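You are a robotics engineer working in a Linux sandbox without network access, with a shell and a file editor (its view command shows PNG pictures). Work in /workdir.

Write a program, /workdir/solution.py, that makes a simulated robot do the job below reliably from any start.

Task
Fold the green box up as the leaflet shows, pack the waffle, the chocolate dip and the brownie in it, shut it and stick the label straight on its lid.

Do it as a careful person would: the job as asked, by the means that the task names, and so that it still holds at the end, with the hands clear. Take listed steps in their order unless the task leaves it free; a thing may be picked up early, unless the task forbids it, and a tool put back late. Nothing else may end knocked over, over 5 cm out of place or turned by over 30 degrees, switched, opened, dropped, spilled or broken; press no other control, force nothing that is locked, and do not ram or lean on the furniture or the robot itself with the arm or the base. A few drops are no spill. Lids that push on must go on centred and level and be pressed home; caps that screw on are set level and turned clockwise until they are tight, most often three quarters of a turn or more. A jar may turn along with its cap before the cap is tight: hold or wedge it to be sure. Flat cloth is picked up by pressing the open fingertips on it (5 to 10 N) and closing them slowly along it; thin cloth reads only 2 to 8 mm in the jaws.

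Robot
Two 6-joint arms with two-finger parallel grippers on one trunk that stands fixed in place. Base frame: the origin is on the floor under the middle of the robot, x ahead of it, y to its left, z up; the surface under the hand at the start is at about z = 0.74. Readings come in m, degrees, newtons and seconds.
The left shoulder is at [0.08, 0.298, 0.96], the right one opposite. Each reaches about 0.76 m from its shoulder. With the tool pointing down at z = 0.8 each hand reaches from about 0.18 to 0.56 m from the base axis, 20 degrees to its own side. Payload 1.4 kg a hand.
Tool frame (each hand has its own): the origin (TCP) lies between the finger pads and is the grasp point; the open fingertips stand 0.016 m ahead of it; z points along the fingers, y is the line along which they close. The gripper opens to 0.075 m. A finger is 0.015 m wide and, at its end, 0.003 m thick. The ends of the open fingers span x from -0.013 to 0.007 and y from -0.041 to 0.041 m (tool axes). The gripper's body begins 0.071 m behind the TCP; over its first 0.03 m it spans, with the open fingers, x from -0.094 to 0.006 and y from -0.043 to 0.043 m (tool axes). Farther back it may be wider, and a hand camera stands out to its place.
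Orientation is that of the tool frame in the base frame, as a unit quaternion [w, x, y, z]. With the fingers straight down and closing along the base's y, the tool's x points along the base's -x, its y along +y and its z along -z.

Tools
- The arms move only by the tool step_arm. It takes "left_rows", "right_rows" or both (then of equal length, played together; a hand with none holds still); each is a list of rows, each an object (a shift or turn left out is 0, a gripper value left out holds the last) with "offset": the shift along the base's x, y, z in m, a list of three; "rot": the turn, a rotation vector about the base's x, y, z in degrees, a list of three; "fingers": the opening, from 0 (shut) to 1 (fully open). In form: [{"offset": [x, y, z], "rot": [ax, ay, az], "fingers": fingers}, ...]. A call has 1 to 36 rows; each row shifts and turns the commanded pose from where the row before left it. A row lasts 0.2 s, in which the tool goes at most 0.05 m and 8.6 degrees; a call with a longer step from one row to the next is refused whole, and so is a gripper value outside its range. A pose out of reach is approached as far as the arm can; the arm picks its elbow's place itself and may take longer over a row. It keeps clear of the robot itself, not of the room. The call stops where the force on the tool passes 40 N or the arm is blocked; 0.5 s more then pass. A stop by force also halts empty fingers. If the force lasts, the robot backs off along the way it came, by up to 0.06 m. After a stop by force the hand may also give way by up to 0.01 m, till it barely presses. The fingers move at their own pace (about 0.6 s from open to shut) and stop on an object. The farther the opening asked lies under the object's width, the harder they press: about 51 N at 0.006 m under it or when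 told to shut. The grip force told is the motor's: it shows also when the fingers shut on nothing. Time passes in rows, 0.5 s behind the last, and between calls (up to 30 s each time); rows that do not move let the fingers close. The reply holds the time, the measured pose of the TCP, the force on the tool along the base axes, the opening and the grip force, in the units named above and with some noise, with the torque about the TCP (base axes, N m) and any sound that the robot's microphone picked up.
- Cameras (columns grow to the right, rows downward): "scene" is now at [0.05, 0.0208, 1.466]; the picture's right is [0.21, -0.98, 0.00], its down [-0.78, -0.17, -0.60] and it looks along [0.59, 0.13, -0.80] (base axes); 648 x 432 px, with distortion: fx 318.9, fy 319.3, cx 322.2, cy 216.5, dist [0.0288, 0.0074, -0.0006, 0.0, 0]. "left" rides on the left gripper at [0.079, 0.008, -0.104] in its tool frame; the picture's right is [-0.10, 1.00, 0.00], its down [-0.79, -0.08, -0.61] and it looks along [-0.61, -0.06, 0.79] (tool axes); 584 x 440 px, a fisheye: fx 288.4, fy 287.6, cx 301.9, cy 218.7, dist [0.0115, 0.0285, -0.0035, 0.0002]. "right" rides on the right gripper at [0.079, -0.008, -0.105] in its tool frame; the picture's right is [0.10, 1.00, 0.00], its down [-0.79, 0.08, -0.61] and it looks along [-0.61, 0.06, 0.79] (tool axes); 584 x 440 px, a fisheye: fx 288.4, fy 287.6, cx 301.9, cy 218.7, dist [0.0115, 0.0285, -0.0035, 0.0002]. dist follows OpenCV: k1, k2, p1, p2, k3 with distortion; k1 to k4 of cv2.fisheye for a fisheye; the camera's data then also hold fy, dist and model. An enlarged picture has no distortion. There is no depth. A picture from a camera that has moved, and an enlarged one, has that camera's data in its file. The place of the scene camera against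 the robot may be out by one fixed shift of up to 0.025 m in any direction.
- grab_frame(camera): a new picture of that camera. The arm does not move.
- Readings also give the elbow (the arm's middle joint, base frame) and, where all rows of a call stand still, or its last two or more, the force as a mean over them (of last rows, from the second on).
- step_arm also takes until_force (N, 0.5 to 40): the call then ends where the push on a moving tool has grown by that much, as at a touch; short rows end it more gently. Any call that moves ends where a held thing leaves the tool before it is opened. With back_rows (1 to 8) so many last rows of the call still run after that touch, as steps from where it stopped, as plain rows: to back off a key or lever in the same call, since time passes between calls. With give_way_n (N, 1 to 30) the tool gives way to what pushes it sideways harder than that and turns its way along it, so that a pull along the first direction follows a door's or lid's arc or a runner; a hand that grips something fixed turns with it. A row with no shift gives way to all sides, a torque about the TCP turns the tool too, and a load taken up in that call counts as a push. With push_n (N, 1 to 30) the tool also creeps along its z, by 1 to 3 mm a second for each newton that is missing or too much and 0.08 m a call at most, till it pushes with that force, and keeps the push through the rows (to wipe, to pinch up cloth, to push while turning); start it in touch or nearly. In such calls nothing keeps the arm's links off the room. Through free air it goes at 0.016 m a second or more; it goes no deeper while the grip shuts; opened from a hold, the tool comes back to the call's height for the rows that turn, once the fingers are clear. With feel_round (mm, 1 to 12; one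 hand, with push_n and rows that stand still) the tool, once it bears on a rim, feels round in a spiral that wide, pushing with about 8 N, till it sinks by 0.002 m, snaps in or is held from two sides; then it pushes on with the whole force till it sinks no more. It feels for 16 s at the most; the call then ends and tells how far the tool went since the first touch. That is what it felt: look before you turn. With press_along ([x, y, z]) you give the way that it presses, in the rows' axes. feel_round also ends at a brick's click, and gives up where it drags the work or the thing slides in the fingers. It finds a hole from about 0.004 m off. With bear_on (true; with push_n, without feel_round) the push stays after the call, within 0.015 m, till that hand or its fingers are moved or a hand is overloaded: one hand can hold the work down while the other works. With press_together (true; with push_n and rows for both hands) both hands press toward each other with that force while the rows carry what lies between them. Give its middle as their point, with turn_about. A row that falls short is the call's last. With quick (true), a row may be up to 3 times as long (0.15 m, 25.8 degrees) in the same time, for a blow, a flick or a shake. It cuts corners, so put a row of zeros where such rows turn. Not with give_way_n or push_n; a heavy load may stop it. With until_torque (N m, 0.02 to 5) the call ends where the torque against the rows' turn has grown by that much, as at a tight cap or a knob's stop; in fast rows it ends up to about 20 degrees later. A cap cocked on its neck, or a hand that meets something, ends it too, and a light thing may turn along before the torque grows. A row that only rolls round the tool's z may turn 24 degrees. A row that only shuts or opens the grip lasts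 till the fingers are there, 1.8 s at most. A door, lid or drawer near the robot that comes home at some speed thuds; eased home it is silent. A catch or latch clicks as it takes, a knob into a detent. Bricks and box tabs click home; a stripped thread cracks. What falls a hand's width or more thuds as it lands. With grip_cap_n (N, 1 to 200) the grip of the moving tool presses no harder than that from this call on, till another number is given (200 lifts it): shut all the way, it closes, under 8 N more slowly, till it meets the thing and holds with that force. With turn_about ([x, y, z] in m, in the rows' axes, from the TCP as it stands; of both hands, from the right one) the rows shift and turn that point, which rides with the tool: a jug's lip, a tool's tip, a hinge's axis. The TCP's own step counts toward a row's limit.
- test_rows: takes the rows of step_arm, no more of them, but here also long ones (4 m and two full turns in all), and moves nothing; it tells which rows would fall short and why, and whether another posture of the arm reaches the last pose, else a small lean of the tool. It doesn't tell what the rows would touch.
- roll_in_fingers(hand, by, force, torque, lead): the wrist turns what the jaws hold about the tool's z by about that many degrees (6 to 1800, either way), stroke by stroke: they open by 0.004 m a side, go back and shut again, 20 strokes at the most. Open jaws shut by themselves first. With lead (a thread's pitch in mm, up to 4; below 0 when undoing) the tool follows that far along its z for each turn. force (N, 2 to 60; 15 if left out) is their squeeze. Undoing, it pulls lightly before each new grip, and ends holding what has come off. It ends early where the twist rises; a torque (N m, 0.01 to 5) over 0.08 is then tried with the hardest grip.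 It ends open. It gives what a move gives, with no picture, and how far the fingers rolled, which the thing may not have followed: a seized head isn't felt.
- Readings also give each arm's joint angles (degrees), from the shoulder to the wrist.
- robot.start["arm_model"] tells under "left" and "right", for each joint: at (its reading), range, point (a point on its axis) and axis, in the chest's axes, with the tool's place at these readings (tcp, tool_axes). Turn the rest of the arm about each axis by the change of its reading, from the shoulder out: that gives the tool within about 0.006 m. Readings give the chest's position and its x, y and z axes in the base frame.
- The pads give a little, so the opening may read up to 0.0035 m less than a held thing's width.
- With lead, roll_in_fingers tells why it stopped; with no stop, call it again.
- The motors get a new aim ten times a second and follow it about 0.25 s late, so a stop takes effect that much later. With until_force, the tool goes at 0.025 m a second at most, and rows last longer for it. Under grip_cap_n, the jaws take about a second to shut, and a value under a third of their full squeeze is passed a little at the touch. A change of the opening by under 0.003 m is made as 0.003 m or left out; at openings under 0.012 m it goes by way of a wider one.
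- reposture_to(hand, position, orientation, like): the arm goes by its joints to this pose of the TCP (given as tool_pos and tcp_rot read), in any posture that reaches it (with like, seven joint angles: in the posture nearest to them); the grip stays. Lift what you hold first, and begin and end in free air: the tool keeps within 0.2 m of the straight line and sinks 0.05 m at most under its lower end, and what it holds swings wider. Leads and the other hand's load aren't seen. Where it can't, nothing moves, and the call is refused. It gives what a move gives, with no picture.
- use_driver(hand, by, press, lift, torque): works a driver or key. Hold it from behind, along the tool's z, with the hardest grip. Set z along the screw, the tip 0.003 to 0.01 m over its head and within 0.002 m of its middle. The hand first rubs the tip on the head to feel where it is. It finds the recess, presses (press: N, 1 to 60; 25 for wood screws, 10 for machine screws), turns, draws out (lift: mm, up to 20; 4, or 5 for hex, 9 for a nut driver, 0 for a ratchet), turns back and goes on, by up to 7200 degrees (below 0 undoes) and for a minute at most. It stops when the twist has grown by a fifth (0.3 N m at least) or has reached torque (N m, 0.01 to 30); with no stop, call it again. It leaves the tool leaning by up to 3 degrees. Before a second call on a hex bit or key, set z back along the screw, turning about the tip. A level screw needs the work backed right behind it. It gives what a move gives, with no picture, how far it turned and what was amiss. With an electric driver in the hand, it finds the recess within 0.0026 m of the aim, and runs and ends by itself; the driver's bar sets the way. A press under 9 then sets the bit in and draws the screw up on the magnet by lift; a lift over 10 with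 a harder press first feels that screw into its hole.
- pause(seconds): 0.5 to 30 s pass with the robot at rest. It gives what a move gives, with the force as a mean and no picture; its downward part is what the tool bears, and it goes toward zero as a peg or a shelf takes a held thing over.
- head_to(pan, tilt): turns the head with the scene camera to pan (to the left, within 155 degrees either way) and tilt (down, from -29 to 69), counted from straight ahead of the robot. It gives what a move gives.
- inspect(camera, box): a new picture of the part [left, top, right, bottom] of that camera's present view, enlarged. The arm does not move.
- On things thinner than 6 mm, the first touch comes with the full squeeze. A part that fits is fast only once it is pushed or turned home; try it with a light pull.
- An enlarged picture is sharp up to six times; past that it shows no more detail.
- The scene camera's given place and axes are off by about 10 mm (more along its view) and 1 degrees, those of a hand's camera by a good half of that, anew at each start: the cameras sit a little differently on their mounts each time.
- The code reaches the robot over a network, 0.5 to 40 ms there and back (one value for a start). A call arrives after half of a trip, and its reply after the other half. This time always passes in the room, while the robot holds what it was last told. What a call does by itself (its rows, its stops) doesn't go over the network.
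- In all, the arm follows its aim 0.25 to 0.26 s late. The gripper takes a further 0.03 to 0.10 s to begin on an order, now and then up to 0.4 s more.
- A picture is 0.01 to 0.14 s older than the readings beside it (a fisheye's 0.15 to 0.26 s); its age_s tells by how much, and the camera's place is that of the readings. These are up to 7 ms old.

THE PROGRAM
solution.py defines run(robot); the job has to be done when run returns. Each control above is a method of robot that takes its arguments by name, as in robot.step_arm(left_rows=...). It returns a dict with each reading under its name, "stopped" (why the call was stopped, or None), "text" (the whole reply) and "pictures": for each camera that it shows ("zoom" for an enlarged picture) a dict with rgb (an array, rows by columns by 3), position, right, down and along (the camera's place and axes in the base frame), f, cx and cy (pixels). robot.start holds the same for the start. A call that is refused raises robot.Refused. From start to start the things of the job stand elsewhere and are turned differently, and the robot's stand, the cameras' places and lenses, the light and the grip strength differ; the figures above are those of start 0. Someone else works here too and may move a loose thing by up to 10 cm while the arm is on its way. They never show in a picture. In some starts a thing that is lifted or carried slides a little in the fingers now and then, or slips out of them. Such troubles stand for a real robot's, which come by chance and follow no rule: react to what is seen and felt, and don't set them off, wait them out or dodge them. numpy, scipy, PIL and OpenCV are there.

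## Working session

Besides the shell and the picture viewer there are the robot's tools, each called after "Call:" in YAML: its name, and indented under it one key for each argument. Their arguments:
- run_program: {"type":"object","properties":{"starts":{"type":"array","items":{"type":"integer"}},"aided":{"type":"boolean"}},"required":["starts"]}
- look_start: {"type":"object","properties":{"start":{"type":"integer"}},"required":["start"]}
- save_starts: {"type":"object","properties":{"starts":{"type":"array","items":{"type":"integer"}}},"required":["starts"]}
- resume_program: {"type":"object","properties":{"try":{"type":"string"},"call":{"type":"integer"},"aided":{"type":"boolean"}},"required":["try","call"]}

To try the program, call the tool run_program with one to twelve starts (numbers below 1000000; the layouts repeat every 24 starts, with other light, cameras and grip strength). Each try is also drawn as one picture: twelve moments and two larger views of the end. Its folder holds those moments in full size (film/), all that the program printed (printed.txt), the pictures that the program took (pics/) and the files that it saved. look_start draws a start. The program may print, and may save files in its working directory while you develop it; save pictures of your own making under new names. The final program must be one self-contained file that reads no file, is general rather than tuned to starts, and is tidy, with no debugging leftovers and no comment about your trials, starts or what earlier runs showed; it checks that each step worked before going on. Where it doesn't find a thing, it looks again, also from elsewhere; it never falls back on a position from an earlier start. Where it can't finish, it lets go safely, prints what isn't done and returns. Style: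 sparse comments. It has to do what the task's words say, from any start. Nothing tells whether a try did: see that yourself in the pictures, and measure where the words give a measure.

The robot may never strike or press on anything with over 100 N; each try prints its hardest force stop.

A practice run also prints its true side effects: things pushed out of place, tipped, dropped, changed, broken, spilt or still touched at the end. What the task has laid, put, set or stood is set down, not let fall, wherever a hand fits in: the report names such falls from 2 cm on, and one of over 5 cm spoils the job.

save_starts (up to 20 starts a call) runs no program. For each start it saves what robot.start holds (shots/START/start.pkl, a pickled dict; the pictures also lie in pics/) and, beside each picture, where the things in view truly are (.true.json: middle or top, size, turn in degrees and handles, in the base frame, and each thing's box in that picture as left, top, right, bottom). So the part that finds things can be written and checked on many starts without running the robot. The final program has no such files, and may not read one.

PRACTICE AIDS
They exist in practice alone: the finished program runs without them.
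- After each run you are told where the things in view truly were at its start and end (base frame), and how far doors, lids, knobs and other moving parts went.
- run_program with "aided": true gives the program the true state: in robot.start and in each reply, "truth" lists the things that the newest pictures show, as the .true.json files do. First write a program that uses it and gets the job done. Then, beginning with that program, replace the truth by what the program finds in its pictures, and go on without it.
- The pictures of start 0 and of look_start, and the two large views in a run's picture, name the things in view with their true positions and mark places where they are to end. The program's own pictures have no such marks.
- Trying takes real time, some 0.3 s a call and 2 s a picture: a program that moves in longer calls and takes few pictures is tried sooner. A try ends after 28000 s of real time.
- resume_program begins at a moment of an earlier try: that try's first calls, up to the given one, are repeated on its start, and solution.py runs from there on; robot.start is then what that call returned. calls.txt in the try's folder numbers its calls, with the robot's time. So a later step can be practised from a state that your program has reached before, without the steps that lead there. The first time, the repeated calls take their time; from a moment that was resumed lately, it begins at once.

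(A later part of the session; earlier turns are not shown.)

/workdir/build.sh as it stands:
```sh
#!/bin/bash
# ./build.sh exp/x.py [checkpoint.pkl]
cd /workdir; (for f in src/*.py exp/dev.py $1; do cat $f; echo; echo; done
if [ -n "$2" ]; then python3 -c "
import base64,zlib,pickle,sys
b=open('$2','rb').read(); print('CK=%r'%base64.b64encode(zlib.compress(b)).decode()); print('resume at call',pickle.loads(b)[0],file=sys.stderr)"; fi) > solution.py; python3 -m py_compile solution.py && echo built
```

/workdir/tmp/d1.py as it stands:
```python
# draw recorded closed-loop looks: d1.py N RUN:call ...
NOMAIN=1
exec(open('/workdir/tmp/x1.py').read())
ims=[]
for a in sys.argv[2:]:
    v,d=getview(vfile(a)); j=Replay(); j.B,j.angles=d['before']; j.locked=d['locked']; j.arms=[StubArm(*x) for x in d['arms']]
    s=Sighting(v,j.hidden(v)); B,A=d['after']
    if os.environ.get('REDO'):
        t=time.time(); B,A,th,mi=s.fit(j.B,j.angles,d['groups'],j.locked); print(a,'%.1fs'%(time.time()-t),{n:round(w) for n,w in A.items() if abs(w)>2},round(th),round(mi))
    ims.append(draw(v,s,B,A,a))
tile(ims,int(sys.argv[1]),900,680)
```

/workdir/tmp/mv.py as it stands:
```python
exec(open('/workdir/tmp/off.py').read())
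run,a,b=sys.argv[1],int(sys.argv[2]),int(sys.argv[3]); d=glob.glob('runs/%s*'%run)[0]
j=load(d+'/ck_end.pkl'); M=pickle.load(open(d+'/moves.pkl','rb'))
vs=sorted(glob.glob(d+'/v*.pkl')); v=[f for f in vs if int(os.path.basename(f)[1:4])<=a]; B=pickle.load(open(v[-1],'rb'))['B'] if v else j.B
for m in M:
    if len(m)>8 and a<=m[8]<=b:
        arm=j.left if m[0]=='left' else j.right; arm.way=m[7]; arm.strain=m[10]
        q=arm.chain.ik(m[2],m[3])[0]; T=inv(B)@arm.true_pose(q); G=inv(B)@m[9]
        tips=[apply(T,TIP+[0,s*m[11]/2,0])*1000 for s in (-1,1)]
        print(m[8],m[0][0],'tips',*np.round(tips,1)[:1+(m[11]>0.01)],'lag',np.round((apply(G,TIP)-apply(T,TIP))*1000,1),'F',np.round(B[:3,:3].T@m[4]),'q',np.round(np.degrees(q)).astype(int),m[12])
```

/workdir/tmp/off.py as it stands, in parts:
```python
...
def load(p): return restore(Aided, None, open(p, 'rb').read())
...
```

```bash
cd /workdir && ./build.sh exp/eye.py && OMP_NUM_THREADS=1 python3 tmp/d1.py 2 086_start80:613 086_start80:618 2>&1 | tail -3; cat src/35_see.py src/55_slide.py
```

```text
built
# ---------------------------------------------------------------- seeing the box

def owner_map():
    """Which panel each square millimetre of the blank belongs to."""
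    owners = np.full((640, 640), -1, np.int16)
    for k, (_, _, _, outline) in enumerate(PANELS.values()):
        cv2.fillPoly(owners, [np.round((outline[:, :2] * 1000 + 320) * 8).astype(np.int32)], k, shift=3)
    return owners


OWNERS = owner_map()
EDGE_BESIDE = OWNERS[tuple(np.round((EDGE_POINT + 0.002 * EDGE_OUT)[:, 1::-1] * 1000 + 320).astype(int).T)]

# How far inside the card's edge the green ends, in pixels: where the brown cut shows, and elsewhere.
INSET = 0.45, -0.3
SWING = {"fron": (0, 120), "fear": (-80, 132), "bear": (0, 132), "back": (0, 94), "lid": (-20, 92), "tuck": (0, 140),
         "wing": (-8, 132), "oute": (0, 96), "topL": (0, 100), "topR": (0, 100), "inne": (0, 112)}


def ridge_points(view, gx, gy, where, least):
    """Places, to a fraction of a pixel, and directions of the steepest slopes."""
    strength = np.hypot(gx, gy)
    y, x = np.nonzero(where & (strength > least))
    p, n, here = np.c_[x, y].astype(float), np.c_[gx[y, x], gy[y, x]] / strength[y, x, None], strength[y, x]
    before, after = view.sample(strength, p - n), view.sample(strength, p + n)
    p = p + n * (0.5 * (before - after) / np.minimum(before - 2 * here + after, -1e-9))[:, None]
    return np.c_[p, n][(here >= before) & (here > after)]


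def slopes(layer):
    return cv2.Sobel(layer, cv2.CV_32F, 1, 0) / 8, cv2.Sobel(layer, cv2.CV_32F, 0, 1) / 8


def balls_mask(view, centres, radii):
    mask = np.zeros(view.light.shape, np.uint8)
    depth = (centres - view.T[:3, 3]) @ view.T[:3, 2]
    for p, r in zip(view.project(centres[depth > 0.1]), (radii / depth)[depth > 0.1] * view.f[0]):
        cv2.circle(mask, tuple(int(v) for v in np.clip(p, -9999, 9999)), int(r), 1, -1)
    return mask


class Sighting:
    """Fits the box's place and its creases' angles to one picture; `hidden` marks where other things may cover it."""

    SPACE = np.array([1, 1, 6, 6])

    def __init__(self, view, hidden):
        self.view = view
        green = (view.greenness > 0.13).astype(np.uint8)
        covered = cv2.morphologyEx(hidden & (1 - green), cv2.MORPH_OPEN, square(7))
        self.free = 1 - cv2.dilate(covered, square(5))
        deep = cv2.erode(green, square(5))
        shades = ridge_points(view, *slopes(np.log(view.light + 8)), deep > 0, 0.055)
        self.points = np.r_[ridge_points(view, *slopes(-np.clip(view.greenness, 0.03, 0.22)), self.free > deep, 0.022), shades, shades * [1, 1, -1, -1]]
        self.tree = cKDTree(self.points * self.SPACE)
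        self.some = self.points[np.round(self.points[:, :2]).astype(int)[np.arange(len(self.points)), np.abs(self.points[:, 2:]).argmin(1)] % 3 == 0]
        self.evidence = (2.0 * cv2.morphologyEx(green, cv2.MORPH_CLOSE, square(5)) - 1).astype(np.float32)
        self.evidence = cv2.resize(self.evidence * (1 - covered), None, fx=0.5, fy=0.5, interpolation=cv2.INTER_AREA)

    def outline(self, B, angles, only=slice(None)):
        """The panels' poses, the camera's place in each, and points round the faces that are turned to it."""
        poses = np.array(list(panel_poses(B, angles).values()))
        eye = np.einsum("kji,kj->ki", poses[:, :3, :3], self.view.T[:3, 3] - poses[:, :3, 3])
        owner = EDGE_OWNER[only]
        local = EDGE_POINT[only] - np.outer(eye[owner, 2] < 0, [0, 0, CARD])
        return poses, eye, np.einsum("nij,nj->ni", poses[owner, :3, :3], local) + poses[owner, :3, 3]

    def silhouette(self, poses):
        mask = np.zeros(self.evidence.shape, np.uint8)
        corners = self.view.project(np.concatenate([apply(T, panel[3]) for T, panel in zip(poses, PANELS.values())]))
        for polygon in np.split(np.clip(corners * 4 - 2, -9999, 9999).astype(np.int32), np.cumsum([len(p[3]) for p in PANELS.values()])[:-1]):
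            cv2.fillPoly(mask, [polygon], 1, shift=3)
        return mask

    def edges(self, B, angles):
        """The box's edges that should show: their numbers, pixels with outward directions, and lengths; also the panels' poses."""
        poses, eye, P = self.outline(B, angles)
        i = np.nonzero(EDGE_CUT | (np.sum(poses[EDGE_OWNER, :3, 2] * poses[EDGE_BESIDE, :3, 2], 1) < 0.85))[0]
        local = (P[i] - poses[:, None, :3, 3]) @ poses[:, :3, :3] + [0, 0, CARD / 2]
        k, j = np.nonzero((local[..., 2] * eye[:, None, 2] < 0) & (np.abs(local[..., 2]) > CARD))
        A, C = local[k, j], eye[k]
        x, y = np.clip((A + (C - A) * (A[:, 2:] / (A[:, 2:] - C[:, 2:])))[:, :2] * 1000 + 320.5, 0, 639).astype(int).T
        i = np.delete(i, j[OWNERS[y, x] == k])
        sight = eye[EDGE_OWNER[i]] - EDGE_POINT[i]
        striped = EDGE_CUT[i] & (np.sum(sight * EDGE_OUT[i], 1) > 0)
        out = EDGE_OUT[i] - np.outer(np.sign(sight[:, 2]) * striped, [0, 0, 1])
        p, along, out = self.view.project(P[i] + 0.001 * np.einsum("nij,cnj->cni", poses[EDGE_OWNER[i], :3, :3], [0 * out, EDGE_ALONG[i], out]))
        n = (along - p)[:, ::-1] * [-1, 1]
        length = np.linalg.norm(n, axis=1) + 1e-9
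        n *= (np.sign(np.sum(n * (out - p), 1)) / length)[:, None]
        x, y = np.clip(p + 0.5, 0, self.view.size - 1).astype(int).T
        ok = self.view.within(p) & (self.free[y, x] > 0)
        return i[ok], np.c_[p - n * np.where(striped, *INSET)[:, None], n][ok], length[ok], poses

    def score(self, B, angles, blur):
        """How much of the picture's edges and green this shape explains, less what it would show and isn't there."""
        i, model, length, poses = self.edges(B, angles)
        if len(i) < 10:
            return -1e4
        missing = 1 - np.exp(-0.5 * (self.tree.query(model * self.SPACE, distance_upper_bound=4 * blur)[0] / (blur + 0.7)) ** 2)
        d, k = cKDTree(model * self.SPACE).query(self.some * self.SPACE, distance_upper_bound=3.5 + 2 * blur)
        seen, k = self.some[np.isfinite(d)], k[np.isfinite(d)]
        explained = np.exp(-0.5 * (np.sum((seen - model[k])[:, :2] * model[k, 2:], 1) / blur) ** 2)
        return (3 * explained.sum() - 5 * (missing * length) @ np.where(EDGE_CUT[i], 0.6, 0.15)
                + 0.5 * cv2.sumElems(self.evidence * self.silhouette(poses))[0])

    def locate(self, B, angles, reach=40, turns=range(-18, 19, 3)):
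        """The box's rough place, by its green alone."""
        best, padded = (-np.inf, B), np.pad(self.evidence, reach)
        for turn in turns:
            turned = slid(B, [0, 0, np.radians(turn)])
            match = cv2.matchTemplate(padded, self.silhouette(panel_poses(turned, angles).values()).astype(np.float32), cv2.TM_CCORR)
            _, most, _, spot = cv2.minMaxLoc(match)
            middle = self.view.project(B[:3, 3])
            a, b = self.view.on_plane([middle, middle + 2 * (np.array(spot) - reach)], TABLE)
            best = max(best, (most - abs(turn), shifted(turned, b - a)), key=lambda b: b[0])
        return best[1]

    def refine(self, B, angles, loose, reaches):
        """Draws the model's edges onto the picture's; `loose` tells for each crease by how much it may be off."""
        names, given = list(loose), np.array([angles[name] for name in loose])
        x, spread = np.zeros(3 + len(names)), np.r_[20, 20, 10, list(loose.values())]

        def shape(x):
            return slid(B, x[:3] * [0.001, 0.001, np.pi / 180]), {**angles, **dict(zip(names, given + x[3:]))}

        for reach in reaches:
            i, model, length, _ = self.edges(*shape(x))
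            d, k = self.tree.query(model * self.SPACE, distance_upper_bound=reach + 1.5)
            ok = np.isfinite(d)
            i, model, length = i[ok], model[ok], length[ok]
            error = np.sum((self.points[k[ok]] - model)[:, :2] * model[:, 2:], 1)
            now, *moved = (self.view.project(self.outline(*shape(x + dx), i)[2]) for dx in np.r_[[0 * x], 0.02 * np.eye(len(x))])
            J = np.clip(np.sum((moved - now) * model[:, 2:], -1).T / 0.02, -12, 12)
            weight = 0.3 * length * np.where(EDGE_CUT[i], 1, 0.5) / (1 + (2.5 * error / reach) ** 2)
            x += np.linalg.solve(J.T * weight @ J + np.diag(spread ** -2.0), J.T * weight @ error - x / spread ** 2)
        return shape(x)

    def search(self, B, angles, names, loose, trust=12):
        """The best angles for these creases, out of their whole swing; the present ones have a lead of `trust`."""
        steps = {1: [2 if names[0] == "back" else 4], 2: [6, 10], 3: [8, 14, 22]}[len(names)]
        tries = np.array([[angles[name] for name in names], *product(*(np.arange(*SWING[name[:4]], step) for name, step in zip(names, steps)))])
        scores = np.array([self.score(B, {**angles, **dict(zip(names, row))}, 1.5 + len(names)) for row in tries])
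        found = []
        for k in range(4):
            row = tries[scores.argmax() if k else 0]
            scores[(np.abs(tries - row) <= np.multiply(steps, 1.6 if k else 0.5)).all(1)] = -np.inf
            shape = self.refine(B, {**angles, **dict(zip(names, row))}, {name: 25 if name in names else loose[name] for name in loose}, (6, 4, 2.5))
            found.append((self.score(*shape, 1.2) + trust * (k == 0), shape))
        return max(found, key=lambda f: f[0])[1]

    def doubt(self, B, angles):
        """For each panel, the length of its cut edges that show in the picture and of those that fail to."""
        i, model, length, _ = self.edges(B, angles)
        there = self.tree.query(model * self.SPACE)[0] < 3
        return {name: [5 * length[EDGE_CUT[i] & (EDGE_OWNER[i] == k) & (there == t)].sum() for t in (True, False)] for k, name in enumerate(PANELS)}

    def follow(self, B, angles, groups, locked):
        """The shape nearest to this one. The creases in `groups` have been worked on; other bent ones may have given a little."""
        bent = " ".join(groups) + " lid" * int(angles["back"] > 45)
        loose = {name: 3.0 for name in CREASES if name not in locked and (abs(angles[name]) > 6 or name in bent)}
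        B, angles = self.refine(B, angles, {}, (8, 5, 3))
        for names in groups:
            B, angles = self.search(B, angles, names.split(), loose)
        B, angles = self.refine(B, angles, loose, (4, 2.5))
        for name in CREASES:
            there, missing = self.doubt(B, angles)[name]
            if name not in locked and not name.startswith(("top", "inner")) and missing > 15 + 0.4 * there:
                loose[name] = 3.0
                B, angles = self.search(B, angles, [name], loose, 40)
        return self.refine(B, angles, {name: 2.0 if name.startswith(("top", "inner")) else 6.0 for name in loose}, (2.5, 2))

    def fit(self, B, angles, groups, locked):
        """The box's place and angles, and the length of its edges that then show and that fail to."""
        best = self.follow(B, angles, groups, locked)
        changes = [{}] + [{names.split()[0]: w, "rocked": False} for names in groups[:1] for w in (25.0, 55.0, 88.0)]
        if not locked & {"outerL", "outerR"} and (angles["back"] > 6 or "back" in groups):
            changes.insert(1, {"back": 28.0 if "back" in groups else angles["back"], "rocked": not angles.get("rocked")})
        for guess in ({**angles, **change} for change in changes):
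            there, missing = np.sum(list(self.doubt(*best).values()), 0)
            if missing > 0.15 * there:
                best = max(best, self.follow(self.locate(B, guess), guess, groups, locked), key=lambda shape: self.score(*shape, 1.2))
        return *best, *np.sum(list(self.doubt(*best).values()), 0)
# ---------------------------------------------------------------- sliding the blank

HUB = mm(0, 45, 0)
# Near the panels' corners the table holds the blank least against a fingertip that presses on it.
SPOTS = mm(*[(s * u, v, 0) for s in (-1, 1) for u, v in (
    (88, -117), (90, -61), (90, 61), (82, 130), (76, 249), (175, 46), (175, -46), (128, 92), (128, -92), (120, 195))])


class Slider(Watcher):
    def to_feeder(self, P):
        return np.minimum(distance(self.feeder, FEEDER, P), distance(self.feeder @ LABEL_ON_FEEDER, LABEL, P))

    def pressing(self, arm, point):
        ahead = np.interp(point[0], [0.31, 0.42], [-0.25, 0.1])
        return arm.eased(tool(point, (ahead, 0.3 * arm.side, -1), (-1, 0, 0)), np.array([0, -1.0, 0]))

    def drag_paths(self, route):
        """The hands' paths for two spots of the blank, well apart, that they can follow along this route."""
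        tracks = np.array([apply(B, SPOTS) for B in [self.B] + through(self.B, route, 0.01, 3)])
        P = box_points(np.eye(4), self.angles)
        crowded = (np.linalg.norm((P[P[:, 2] > 0.008, None] - SPOTS)[..., :2], axis=-1) < 0.06).any(0)
        costs = []
        for arm in self.arms:
            reach = np.linalg.norm(tracks[..., :2] - arm.chain.points[0, :2], axis=-1)
            costs.append((np.maximum(reach - 0.43, 0) + 5 * np.maximum(max(0.31, self.table_front + 0.025) - tracks[..., 0], 0)
                          + 5 * np.maximum(0.1 - self.to_feeder(tracks), 0)).max(0) + self.tried + crowded)
        apart = tracks[:, :, None] - tracks[:, None]
        cost = (costs[0][:, None] + costs[1] + 3 * np.maximum(0.15 - apart[..., 1].min(0), 0)
                - 0.3 * np.minimum(np.linalg.norm(apart[0], axis=-1), 0.3))
        chosen = list(np.unravel_index(cost.argmin(), cost.shape))
        self.tried[chosen] += 0.008
        return {arm: [self.pressing(arm, point) for point in tracks[:, k]] for arm, k in zip(self.arms, chosen)}

    def drag(self, paths):
        """Presses two fingertips on the card and takes them along these paths."""
        first = {arm: path[0] for arm, path in paths.items()}
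        self.play({arm: self.transit(arm, lifted(arm.goal, 0.1), raised(T, 0.1)) + [raised(T, 0.06), raised(T, 0.025)]
                   for arm, T in first.items()}, 0.0, grip_cap_n=200)
        self.go(first, step=0.006)
        down = np.array([0, 0, -12.0])
        self.bear({arm: down for arm in self.arms}, 3)
        start = {arm: -arm.lag * [1, 1, 0] for arm in self.arms}
        lead = dict(start)
        count = len(paths[self.left])
        for k in [*range(1, count, 6), *[count - 1] * 3]:
            self.play({arm: [shifted(T, lead[arm]) for T in path[k:k + 6]] + [shifted(path[k:k + 6][-1], lead[arm])] for arm, path in paths.items()},
                      loads={arm: down + 3.5 * unit(apply(path[k], TIP) - apply(path[k - 1], TIP)) for arm, path in paths.items()})
            late = {arm: (arm.lag - lead[arm] + start[arm]) * [1, 1, 0] for arm in self.arms}
            self.trace("dragged %s" % np.round([1000 * np.linalg.norm(v) for v in late.values()]))
            lead = {arm: np.clip(lead[arm] + 0.8 * late[arm], -0.03, 0.03) for arm in self.arms}
            worst = max(np.linalg.norm(v) for v in late.values())
            if worst > 0.042 or k + 6 >= count and worst < 0.003:
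                break
        self.play({arm: [arm.T] * 3 + [raised(arm.T, dz) for dz in (0.01, 0.03)] for arm in self.arms},
                  loads={arm: np.zeros(3) for arm in self.arms})
```

View /workdir/tmp/out.jpg

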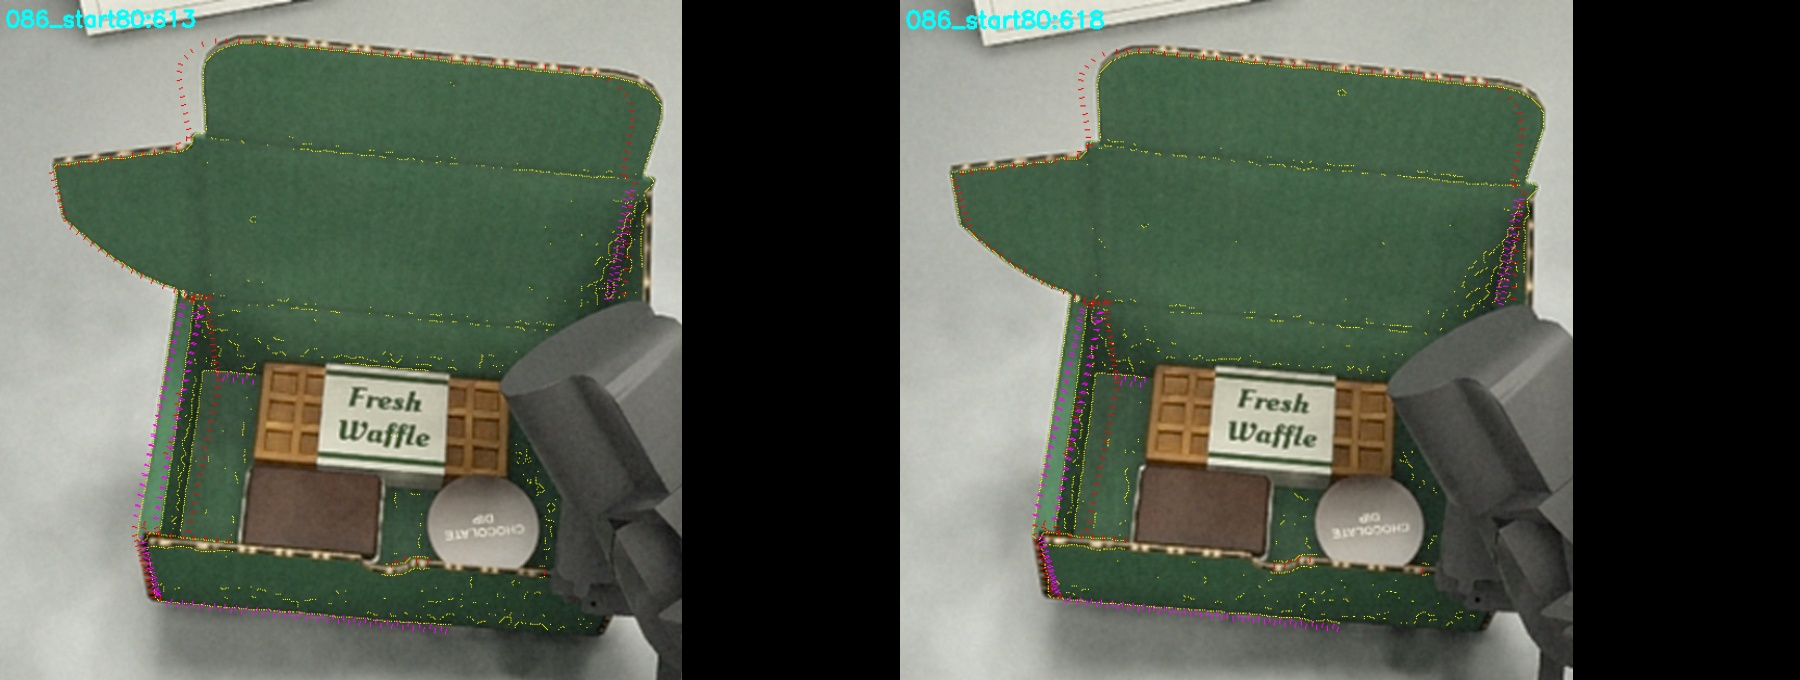

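```bash
cd /workdir && for d in runs/08[56]_*; do echo -n "${d: -11} "; sed -n '/CKPT lock_sides/,$p' $d/log.txt | grep -ao '^\[[0-9]*\] [a-z]* .*box \[[^]]*\] -\?[0-9]* tilt [1-9][0-9.]*' | sed 's/box.*tilt//' | tr '\n' ';' | cut -c1-200; echo; done; python3 - <<'E'
import pickle
v=pickle.load(open(__import__('glob').glob('/workdir/runs/086_start80/v613*')[0],'rb'))
print(v.keys()); t=v.get('truth'); print(t['green box'] if isinstance(t,dict) else None)
E
python3 tmp/mv.py 086_start80 603 619 | cut -c1-170; sed -n '/def turn_box/,/^$/p' src/60_fold.py
```

```text
085_start64 
085_start65 
085_start66 
085_start67 
085_start68 
085_start69 
085_start70 
085_start71 
085_start72 
085_start73 
085_start74 
085_start75 
086_start76 
086_start77 
086_start78 
086_start79 
086_start80 
086_start81 
086_start82 
086_start83 
086_start84 
086_start85 
086_start86 [567] pinched  2;

086_start87 
dict_keys(['tag', 'rgb', 'view', 'B', 'angles', 'truth', 'known', 'call', 'toff', 'arms', 'before', 'locked', 'groups', 'after'])
{'name': 'green box', 'centre': [0.425, 0.032, 0.752], 'size': [0.206, 0.123, 0.003], 'yaw': -92.0, 'tilt': 5, 'foot_top_z': [0.74, 0.764]}
603 l tips [-426.  -197.6  228.5] [-453.5 -212.   228. ] lag [-1.8 -3.2  0.8] F [ 1. -1. -2.] q [-41   4  99  78  89 -12]  oF4
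605 r tips [110.1 -35.4  40.4] [ 79.  -35.1  44. ] lag [5.9 9.5 2.8] F [ 1. -0.  2.] q [ 43  24 131 -12 115  39]  oF3
606 r tips [112.4 -31.9  37.6] [ 81.1 -31.1  40.8] lag [3.7 5.8 5.8] F [ 2. -1.  4.] q [ 43  25 131 -13 116  39]  oF2
607 r tips [110.9 -30.2  39.2] [ 79.5 -30.4  41.2] lag [5.3 4.6 4.8] F [ 3. -2.  1.] q [ 43  25 129 -11 116  37]  oF4
608 r tips [110.  -31.4  38.4] [ 78.7 -31.3  40.6] lag [6.1 5.6 5.5] F [ 3. -1.  0.] q [ 43  25 129 -11 116  38]  oF3
609 r tips [109.9 -31.5  38.4] [ 78.6 -31.4  40.6] lag [6.2 5.7 5.5] F [ 3. -1.  1.] q [ 43  25 129 -11 116  38]  oF3
610 r tips [101.3 -31.7  39.1] lag [3.8 5.9 5.7] F [ 3. -1.  1.] q [ 43  25 129 -10 117  38] tR=88 oF2
611 r tips [101.3 -31.7  39.1] lag [3.7 5.9 5.7] F [ 3. -2.  2.] q [ 43  25 129 -10 117  38]  oF3
612 r tips [100.8 -34.8  39.6] lag [ 0.5  3.1 -0.7] F [ 1. -1. 21.] q [ 43  24 134 -16 116  38]  oF3
616 l tips [-422.9 -202.7  230.2] [-450.4 -216.9  229.6] lag [-3.9  2.6 -0.1] F [ 0. -0. -2.] q [-41   4  99  80  89 -12]  oF21
619 l tips [-423.2 -203.3  230.6] [-450.8 -217.4  230. ] lag [-4.5  2.2 -0.9] F [ 1. -1. -1.] q [-41   4  99  80  89 -13]  oF21
    def turn_box(self, arm, goal):
        """Slides the box to `goal` by the wall that this hand holds."""
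        held = inv(self.B) @ arm.T
        self.play({arm: [arm.T] * 2}, loads={arm: [0, 0, -3]})
        self.go({arm: [B @ held for B in line(self.B, goal, 0.012, 5)]}, tolerance=0.003)
        self.B = arm.T @ inv(held)
```

```bash
cd /workdir && cat src/60_fold.py; sed -n '/CKPT fold_right/,$p' runs/086_start79/log.txt | grep -av CKPT | sed 's/box \[[^]]*\] -\?[0-9]* tilt/t/' | cut -c1-220 | head -40
```

```text
# ---------------------------------------------------------------- folding

class Folder(Arranger):
    """Moves that fold the box. Places are in mm in the box frame; s is -1 on the left and 1 on the right."""

    def at(self, tip, along, camera=(0, -1, 0), finger=None, width=OPEN):
        """Tool pose; with `finger` (a direction), the tip of the finger on that side goes to `tip`."""
        T = tool(mm(*tip), along, camera)
        if finger is not None:
            T = T @ pose([0, -width / 2 * np.sign(T[:3, 1] @ finger), 0])
        return self.B @ T

    def on_panel(self, name, angles, tip, along, camera):
        return panel_poses(self.B, angles)[name] @ tool(mm(*tip), along, camera)

    def spot(self, name, point, **angles):
        """A point of a panel, in the box frame, with some creases at other angles than they are now."""
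        return apply(panel_poses(np.eye(4), {**self.angles, **angles})[name], mm(*point)) * 1000

    def turning(self, T, point, axis, torque):
        """The force at the fingertips that puts this torque on a crease."""
        axis = self.force(*axis)
        lever = apply(T, TIP) - apply(self.B, mm(*point))
        lever -= axis * (lever @ axis)
        return torque * np.cross(axis, lever) / (lever @ lever)

    def hold(self, arm, spot=None, along=None):
        """Keeps a fingertip pressed on the box's floor, anew if the box has moved under it."""
        if spot is None:
            spot, along = ((30, 20, 0), (-0.55, 0, -1)) if arm is self.right else ((-16, 14, 0), (0.4, 0.6, -1))

        def press(arm):
            T = self.at(spot, along)
            self.approach(arm, raised(T, 0.012), 0.0, tolerance=0.003)
            self.go({arm: T}, step=0.004)
            self.bear({arm: [0, 0, -17]})
            self.bear({arm: [0, 0, -17 + np.clip(arm.force[2] - 24, 0, 4)]}, 1)

        for _ in range(4):
            if arm.load[2] < -12 and np.linalg.norm((apply(inv(self.B) @ arm.T, TIP) - mm(*spot))[:2]) < 0.012:
                return
            if arm.load.any():
                self.let_go(arm, 0.03)
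            self.put_back()
            self.trying(press, arm)
            self.look()
        raise Trouble("the box can't be held down")

    def put_back(self):
        """Slides the half-folded box back to its place: by its front wall, or with two fingertips while that is low."""
        for _ in range(3):
            d, a = gap(self.B, self.place)
            if d < 0.018 and a < 9:
                return
            self.park()
            if self.angles["front"] > 60:
                self.trying(self.tow, self.right)
            else:
                self.trying(self.drag, self.drag_paths([self.place]))
            self.park()
            self.look()

    def tow(self, arm):
        self.approach(arm, self.on_panel("front", self.angles, (arm.side * 35, -104, -0.8), (-arm.side * 0.2, 1, 0), (arm.side, 0, 0)), 0.5)
        self.grip(arm, 0.0, grip_cap_n=35)
        self.turn_box(arm, self.place)
        self.release(arm, 0.03)

    def turn_box(self, arm, goal):
        """Slides the box to `goal` by the wall that this hand holds."""
        held = inv(self.B) @ arm.T
        self.play({arm: [arm.T] * 2}, loads={arm: [0, 0, -3]})
        self.go({arm: [B @ held for B in line(self.B, goal, 0.012, 5)]}, tolerance=0.003)
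        self.B = arm.T @ inv(held)

    def let_go(self, arm, up=0.11):
        self.bear({arm: np.zeros(3)}, 3)
        self.go({arm: raised(arm.goal, up)})

    def edge_stroke(self, arm, crease, v, edge, stages):
        """Catches a side flap's edge with one pad and takes it through stages of (places, inward force).

        Places are counted outward and up from the crease. At first only friction lifts the edge."""
        s, holder, (x, z) = arm.side, self.other(arm), edge
        hold, harder = holder.load.copy(), self.attempt % 3
        least = np.clip(np.degrees((self.to_feeder(apply(self.B, mm(s * 242, v, 0))) - 0.048) / OPEN), 1, 6 - 5 * (self.attempt % 4 == 3))

        def pad(x, z):
            return arm.eased(self.at((s * (crease + x), v, z), (-s * tan(np.interp(x, [110, 135], [7, least])), 0, -1),
                                     finger=(s, 0, 0)), self.B[:3, 0])

        def push(points, newtons, step, down=0):
            inward = self.force(-s * newtons, 0, 0)
            self.go({arm: [pad(*p) for p in points]}, step=step,
                    loads={arm: inward - [0, 0, down], holder: hold - 0.45 * inward})

        if z < 16:
            down = 3.5 + 0.7 * harder
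            self.approach(arm, pad(x + 10, 5), 1.0, tolerance=0.005)
            if arm.lag[2] < -0.008:
                raise Stopped("a finger has landed on something")
            push([(x + 9, -2), (x + 6, -3)], 0, 0.003, down)
            push([(x + 2, -3), (x - 2, -3)], 7, 0.003, down)
            push([(x - 3, -3), (x - 4, -3)], 9.5 + harder, 0.003, down - 0.5)
            push([(x - 2, max(7, z)), polar(15, np.hypot(x, z) - 2)], 7 + harder, 0.003)
        else:
            self.approach(arm, pad(x + 14, max(3, z - 22)), 1.0, tolerance=0.005)
            push([(x - 4, max(3, z - 22))], 3, 0.004)
        for points, newtons in stages:
            points = [p for p in points if p[0] < x - 3]
            if points:
                push(points, newtons if z < 16 else min(newtons, 3), 0.006 if newtons else 0.009)
        return pad

    def crease_back_ear(self, arm):
        pad = self.edge_stroke(arm, 100, 84, polar(self.angles["bear" + "LR"[arm.side > 0]], 56.3), (
            ([polar(a, 52) for a in (20, 28, 36)], 6), ([(34, 31), (26, 31)], 3.5), ([polar(a, 40) for a in (62, 75)], 0.5),
            ([polar(a, 42) for a in range(85, 176, 10)], 0)))
        self.bear({arm: [0, 0, -6]}, 7)
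        self.trace("flat", arm)
        self.go({arm: [pad(*polar(a, r)) for a, r in ((160, 44), (130, 46), (100, 50), (80, 60), (80, 90))]},
                step=0.015, loads={arm: np.zeros(3)})

    def lift_front_ear(self, arm):
        pad = self.edge_stroke(arm, 100, -90, polar(self.angles["fear" + "LR"[arm.side > 0]], 56.3), (
            ([polar(a, 52) for a in (20, 24, 28)], 2.8), ([polar(a, 45) for a in (34, 47)], 0), ([polar(47, 45)], 0)))
        self.go({arm: [pad(62, 25), pad(66, 60)]}, step=0.012)

    def lift_front_wall(self, arm):
        """Takes the raised ear as a handle, bends the front wall up by it and lays the ear flat again."""
        s, name = arm.side, "fear" + "LR"[arm.side > 0]

        def leaning(wall, lean):
            return self.on_panel(name, {"front": wall, name: 55}, (s * 126, -92, -0.8), (-s, tan(lean), 0), (0, -1, 0))

        lean = max((12, 15, 18, 21), key=lambda lean: min(arm.comfort(leaning(wall, lean))[1] for wall in (0, 56)))
        T = leaning(0, lean)
        lower = apply(inv(self.B), apply(T, TIP) - 0.015 * T[:3, 1] * np.sign(T[2, 1])) * 1000

        def under(x, z):
            return shifted(T, self.force(s * (100 + x) - lower[0], 0, z - lower[2]) / 1000)

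        self.approach(arm, under(68, 5), 0.4, tolerance=0.003)
        self.go({arm: [under(50, 5), under(40, 8), T]}, step=0.006)
        self.grip(arm, 0.0)
        self.go({arm: [leaning(a, lean) for a in (10, 20, 30, 40, 50, 56, 45, 35, 25)]}, turn=4)
        self.grip(arm, 0.4)
        self.go({arm: arm.goal @ pose([0, 0, -0.045])})

    def flatten_front_ear(self, arm):
        s, name = arm.side, "fear" + "LR"[arm.side > 0]
        wall = self.angles["front"] - 4

        def tip(w):
            p = apply(panel_poses(np.eye(4), {"front": wall, name: w})[name], mm(s * 146, -100, 1)) * 1000
            return self.at(p, (-s * 0.25, 0, -1))

        self.approach(arm, tip(45), 0.0, tolerance=None)
        self.go({arm: [tip(w) for w in (30, 15, 0, -8, -8, 15, 45)]}, step=0.005)

    def overbend_front_wall(self, arm):
        s = arm.side

        def tip(x, z, lean):
            return self.at((s * 42, -61.6 - x, z), (-s * 0.2, tan(lean), -1), (s, 0, 0))

        def arc(angles, radius, lean, torque):
            path = [tip(*polar(a, radius), lean) for a in angles]
            self.go({arm: path}, step=0.005 if angles[0] > 100 else 0.008, loads={arm: self.turning(path[-1], (0, -61.6, 0), (-1, 0, 0), torque)})

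        first = self.angles["front"]
        x, z = polar(first, 67.7)
        self.approach(arm, tip(x + 18, max(6, z - 22), 19), 0.0, tolerance=0.004)
        self.go({arm: tip(x - 3, max(6, z - 22), 24)}, step=0.006)
        for angles in ((20, 35), (50, 65), (80, 95), (110, 125)):
            if angles[0] > first - 5:
                arc(angles, 54, 24, 0.3 if angles[0] > 1.6 * first else 0.08)
        arc((135, 145), 56, 15, 0.4)
        for torque in (0.9, 1.15, 1.35, 1.5):
            arc((163,), 56, 15, torque)
            if np.linalg.norm(arm.force) > 30:
                break
        self.bear({arm: arm.load}, 12)
        self.trace("flat", arm)
        self.go({arm: [tip(*polar(a, 54), 15) for a in (155, 140)]}, step=0.01, loads={arm: np.zeros(3)})
        self.go({arm: [tip(*polar(a, 54), 15) for a in (120, 100, 85)] + [tip(25, 60, 10), tip(25, 100, 10)]}, step=0.015)

    def crease_front_ear(self, arm):
        """Sweeps the upright ear round with a fingertip, low down so that the wall isn't pushed over."""
        s, wall = arm.side, min(self.angles["front"], 86) - 4

        def tip(w, up=0, off=4):
            (c, n), roll = polar(w, 1), np.interp(w, [10, 90], [70, 50])
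            front, out = np.interp(w, [0, 40, 100, 150], [0.6, 0.45, 0, -0.3]), np.interp(w, [0, 60, 120, 170], [0, 0.25, 0.3, 0.2])
            ahead, inward = polar(roll, 1)
            z = 11 + up + max(0, 35 * n * np.cos(np.radians(wall)))
            return self.at((s * (100 + 35 * c + off * n), -61.6 + 35 * n - off * c, z), (-s * out, front, -1),
                           (-s * inward, -ahead, -front * ahead - out * inward))

        first = self.angles["fear" + "LR"[s > 0]] - 8
        self.approach(arm, tip(first, off=15), 0.0, tolerance=0.004)
        for last, newtons in ((30, 1), (90, 1.3), (150, 2.2), (180, 2.5)):
            if last > first:
                c, n = polar(last, newtons)
                self.go({arm: [tip(w) for w in np.linspace(first, last, int(last - first) // 10 + 2)]}, step=0.01,
                        loads={arm: self.force(-s * n, c, 0)})
                first = last
        self.trace("flat", arm)
        self.go({arm: [tip(w, up) for w, up in ((160, 0), (140, 15), (115, 35), (95, 55), (80, 85))]}, step=0.015,
                loads={arm: np.zeros(3)})

    def side_edge(self, side):
        u, _, z = self.spot("inner" + "LR"[side > 0], (side * 242.5, 0, 0))
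        return side * u - 103.3, z

    def lift_side(self, arm):
        pad = self.edge_stroke(arm, 103.3, 0, self.side_edge(arm.side), (
            ([(126, 41), (116, 46)], 4 + self.attempt % 3), ([(100, 52), (86, 59)], 2), ([polar(45, 102), polar(55, 104)], 0.5),
            ([polar(a, r) for a, r in ((65, 108), (75, 112), (87, 116), (99, 118))], 0)))
        self.bear({arm: np.zeros(3)})
        self.trace("up", arm)
        self.go({arm: [pad(*polar(a, r)) for a, r in ((70, 120), (55, 126), (42, 140), (40, 165), (50, 190))]}, step=0.02)

    def raise_back_wall(self, arm):
        """Pinches the back ear's corner and carries it round: the hand turns with it at first, then the ear pivots between the pads."""
        s, name, holder = arm.side, "bear" + "LR"[arm.side > 0], self.other(arm)
        first, ear = self.angles["back"], self.angles[name]

        def pinch(wall, lean):
            """The ear is turned in a little on the way, so that the fingers pass the front ear."""
            square, turned = (panel_poses(self.B, {"back": wall, name: w})[name] for w in (90, np.interp(wall, [45, 80], [min(ear, 95), 110])))
            T = tool(apply(square, mm(s * 144, 104, -0.8)), self.force(0, tan(lean), -1), self.force(0, -1, 0))
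            return turned @ inv(square) @ T @ pose(mm(-1, 0, 8))

        lean = next((lean for lean in range(4, 30, 2) if arm.comfort(pinch(first, lean))[0][2] > np.radians(49)), 30)
        self.approach(arm, raised(pinch(first, lean), 0.03), 0.6, tolerance=0.002)
        self.go({arm: pinch(first, lean)}, step=0.005, tolerance=0.002)
        if np.linalg.norm(arm.lag) > 0.008:
            raise Stopped("the jaws have missed the back ear")
        self.grip(arm, 0.0, grip_cap_n=22)
        hold = min(22.5, -holder.load[2] + 6)
        self.bear({holder: [0, 0, -hold]}, 4)
        rigid, torque, last = first + 40 - lean, 0.65, first
        for wall in [first + 8, rigid] + [wall for wall in (34, 46, 60, 75, 88) if wall > rigid + 7] + [96]:
            path = [pinch(w, np.interp(w, [first, rigid], [lean, 39.5])) for w in np.linspace(last, wall, 4)[1:]]
            pull = self.turning(path[-1], (0, 61.6, 0), (1, 0, 0), torque if wall > rigid else 0.3)
            load = pull + 10 * (wall > rigid) * unit(np.cross(self.force(1, 0, 0), pull))
            self.go({arm: path}, step=0.005, loads={arm: load, holder: [*(-0.5 * load[:2]), -hold if wall < 70 else -15]})
            self.trace("wall %d %.2f" % (wall, torque), arm)
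            torque, last = np.clip(torque + 8 * (wall > rigid) * arm.lag @ unit(pull), 0.45, 1.1), wall
        self.grip(arm, 0.0, grip_cap_n=30)
        self.play({arm: [arm.T] * 3}, loads={arm: [0, 0, -13], holder: np.zeros(3)})

    def trim_back_wall(self, arm):
        """Leaves the held back wall just short of upright: any farther in, the lid's wing would catch the side flap."""
        for _ in range(6):
            by = 88 - self.angles["back"] - max(0, self.angles["lid"] + 1)
            if -2 < by < 2.5 or by > 35:
                break
            T = hinge(apply(self.B, mm(0, 61.6, 0)), self.B[:3, 0], np.radians(by + (by > 0))) @ arm.T
            if by > 0:
                T = hinge(T[:3, 3], self.B[:3, 0], min(0, np.radians(45) - np.arccos(-T[2, 2]))) @ T
                self.go({arm: [T] * 3}, step=0.003, loads={arm: self.force(0, -min(4.5, 0.5 + 0.35 * by), -14 - min(4, 0.5 * by))})
                self.play({arm: [arm.T] * 3}, loads={arm: [0, 0, -14]})
            else:
                self.go({arm: [T] * 3}, step=0.003, loads={arm: arm.load + self.turning(T, (0, 61.6, 0), (1, 0, 0), max(0.03 * by, -0.12))})
            self.look("back")
        self.grip(arm, 0.0, grip_cap_n=40)
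        square = hinge(apply(self.B, mm(arm.side * 100, 61.6, 0)), (0, 0, arm.side), np.radians(8))
        self.go({arm: square @ arm.goal}, turn=3)

    def right_front_wall(self, arm):
        """Pushes the front wall nearly upright, from outside or inside; any farther in, it would catch the side flaps."""
        way = np.sign(88 - self.angles["front"])

        def tip(wall):
            return self.at((arm.side * 62, -62.4 - 5.5 * way - 47 * tan(90 - wall), 47), (-arm.side * 0.2, tan(11 + 14 * way), -1), (arm.side, 0, 0))

        clear = shifted(tip(self.angles["front"]), self.force(0, -0.016 * way, 0))
        self.approach(arm, clear, 0.0, tolerance=0.003)
        self.go({arm: tip(86.5 + 1.5 * way * self.attempt)}, step=0.004, tolerance=0.001)
        self.trace("righted", arm)
        self.go({arm: [clear, raised(clear, 0.05)]}, step=0.012)

    def roll_side(self, arm):
        """One fingertip pushes the side up and over; the other keeps the outer wall upright while the flap goes in."""
        s, c, holder = arm.side, "LR"[arm.side > 0], self.other(arm)
        hold, self.clicks = holder.load * [0, 0, 1], 0

        def tip(a, z, lean, width):
            return self.at((s * a, 18, z), (-s * tan(lean), tan(36), -1), finger=(-s, 0, 0), width=width / 1000)

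        def about(centre, radius, angle, lean, width):
            return (*np.add(centre, polar(angle, radius)), lean, width)

        first, (a, z) = self.angles["outer" + c], self.side_edge(s)
        fresh = first + self.angles["top" + c] + self.angles["inner" + c] < 105
        if fresh:
            now = (a + 103.3 + 15, z - 20, 15, 14) if first < 62 else about((108, 0), 112, 75, 27, 54)
            stages = [([about((108, 0), 112, w, np.interp(w, [45, 80], [15, 30]), np.interp(w, [45, 90], [14, 62]))
                        for w in np.linspace(min(first + 8, 80), 90, 6)], 1.5, 0),
                      ([about((104, 68), 43, w, lean, 62) for w, lean in ((105, 34), (120, 40), (135, 45))], 3, 2)]
        else:
            x, z = polar(first, 68)
            now = (103.3 + max(a + 12, x - 30), max(z - 20, 12) + 49.5, 45, 70)
            stages = [([about(np.add((103.3, 0), polar(w, 52)), 70, 135, 45, 70) for w in np.linspace(first - 5, 84, 5)], 5, 0)]
        # Pressed near its root, the flap bends at the upper crease, which lets the tabs drop later.
        stages += [([(70, 87, 45, 48)], 8, 3), ([(76, 73, 38, 36)], 7, 8), ([(74, 63, 28, 34), (69, 50, 16, 37)], 6, 7),
                   ([(60, 34, 5, 45), (57, 24, -2, 49), (64, 16, -10, 50)], 3, 3)]
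        self.approach(arm, tip(*now), now[3] / 1000 / OPEN, clear=0.16, tolerance=None)
        for points, inward, down in stages:
            rows, now = ramp([now] + points, (7, 7, 3, 4)), points[-1]
            push = self.force(-s * inward, 0, -down) * (1 if fresh else 0.4)
            self.play({arm: [tip(*row) for row in rows]}, [row[3] / 1000 / OPEN for row in rows],
                      {arm: push, holder: hold - push * [0.5, 0.5, 0]}, grip_cap_n=200)
            self.trace("roll", arm)
            if arm.lag[2] < -0.022 or np.linalg.norm(arm.lag) > 0.025:
                raise Stopped("the side doesn't roll in")
        self.bear({arm: [0, 0, -2], holder: hold}, 2)
        self.grip(arm, 0.0, grip_cap_n=35)
        self.trace("shut", arm)
        for _ in range(2):
            if 0.017 < arm.width < 0.036:
                # The tabs are caught on the floor: squeeze again, lower down.
                self.grip(arm, (arm.width + 0.008) / OPEN, grip_cap_n=200)
                self.go({arm: [tip(64, 10, -10, 50)] * 3}, step=0.004, loads={arm: [0, 0, -9]})
                self.bear({arm: np.zeros(3)}, 2)
                self.grip(arm, 0.0)
                self.trace("again", arm)
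        if not 0.006 < arm.width < 0.026:
            raise Stopped("the side wall is not between the jaws")
        self.grip(arm, 0.0, grip_cap_n=10)
        self.go({arm: tip(75, 22, 0, 50)}, step=0.004, turn=3, loads={arm: np.zeros(3)})
        self.bear({arm: [0, 0, -13]})
        self.trace("down %s" % self.clicks, arm)
        self.press_ridge(arm)

    def press_ridge(self, arm):
        """Leans the jaws along the double wall till the palm presses its ridge and the tabs go home."""
        def astride(z):
            return self.at((arm.side * 100, 30, z), (0, tan(45), -1))

        self.grip(arm, 0.0, grip_cap_n=5)
        self.go({arm: astride(17)}, step=0.006, turn=3, loads={arm: np.zeros(3)})
        self.trace("leaned %s" % self.clicks, arm)
        arm.contact = PALM
        for newtons in (12, 19, 25, 30):
            self.go({arm: [astride(10)] * 3}, step=0.003, loads={arm: [0, 0, -newtons]})
            self.trace("palm %s" % self.clicks, arm)
            if arm.force[2] > 30:
                break
        load = arm.load
        for _ in range(3):
            if self.clicks >= 2:
                break
            # The tabs stand beside their slots: squeeze them over, and let go of them under the palm's push.
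            self.go({arm: [astride(19)] * 2}, step=0.003, loads={arm: np.zeros(3)})
            self.grip(arm, 0.0, grip_cap_n=45)
            self.trace("again", arm)
            self.go({arm: [astride(10)] * 3}, step=0.003, loads={arm: 0.7 * load})
            self.grip(arm, (arm.width + 0.0035) / OPEN)
            self.bear({arm: load}, 3)
            self.trace("palm %s" % self.clicks, arm)
[360] == lock_sides cpu 61
[369] look  [428, 135] -90  F=86 feL=95 beL=97 oL=34 tL=28 feR=91 beR=98 oR=34 tR=30/26  1308/74 
[379] trying the jaws have missed the back ear
[386] look back [429, 135] -90  F=85 feL=96 beL=98 oL=32 tL=31/27 feR=90 beR=96 oR=33 tR=32  1731/49 
[391] look back,bearL [428, 135] -90  F=85 feL=96 beL=98/95 oL=33 tL=30/27 feR=91 beR=97 oR=33 tR=31  1891/50 
[400] look  [429, 134] -90  F=85 feL=95 beL=98 oL=33 tL=29 feR=93/89 beR=97 oR=33 tR=31/26  1362/28 
[410] trying the jaws have missed the back ear
[417] look back [428, 131] -89  F=85 feL=95 beL=97 oL=32 tL=29 feR=89 beR=97 oR=32 tR=34  1743/47 
[422] look back,bearL [428, 131] -89  F=85 feL=94 beL=97/95 oL=33 tL=28 feR=89 beR=98 oR=31 tR=35  1877/56 
[430] look  [428, 131] -89  F=85 feL=94 beL=97 oL=33 tL=28 feR=89/85 beR=98 oR=31 tR=35/26  1335/33 
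[440] trying the jaws have missed the back ear
[447] look back [427, 128] -89  F=84 feL=94 beL=96 oL=32 tL=29 feR=86 beR=98 oR=31 tR=35  1701/66 
[452] look back,bearL [427, 128] -89  F=84 feL=94 beL=97/95 oL=33 tL=28 feR=85 beR=97 oR=31 tR=35  1859/57 
[459] look  [427, 129] -89  F=84 feL=94 beL=97 oL=33 tL=28 feR=87/82 beR=97 oR=31 tR=35/26  1331/34 
[471] STOPPED stopped in row 4 (right hand): the arm was blocked; the commanded pose is now the measured one
[471] trying stopped in row 4 (right hand): the arm was blocked; the commanded pose is now the measured one
[478] look back [418, 118] -87  F=83 feL=96 beL=98 oL=31 tL=31/27 feR=77 beR=96 oR=32 tR=31  1732/54 
[483] look back,bearL [418, 117] -87  F=83 feL=95 beL=98/95 oL=32 tL=29 feR=78 beR=97 oR=31 tR=32  1841/62 
[483] TROUBLE the back wall is not up ['experiment', 'lock_sides']
[484] end t 0 | F=82 feL=93 beL=95 oL=32 tL=27 iL=1 
[484] things w[759, 313, 749],55,t0 c[401, 513, 748],-163,t0 b[363, 421, 748],-16,t0 l[537, -223, 815],-90,t0
```

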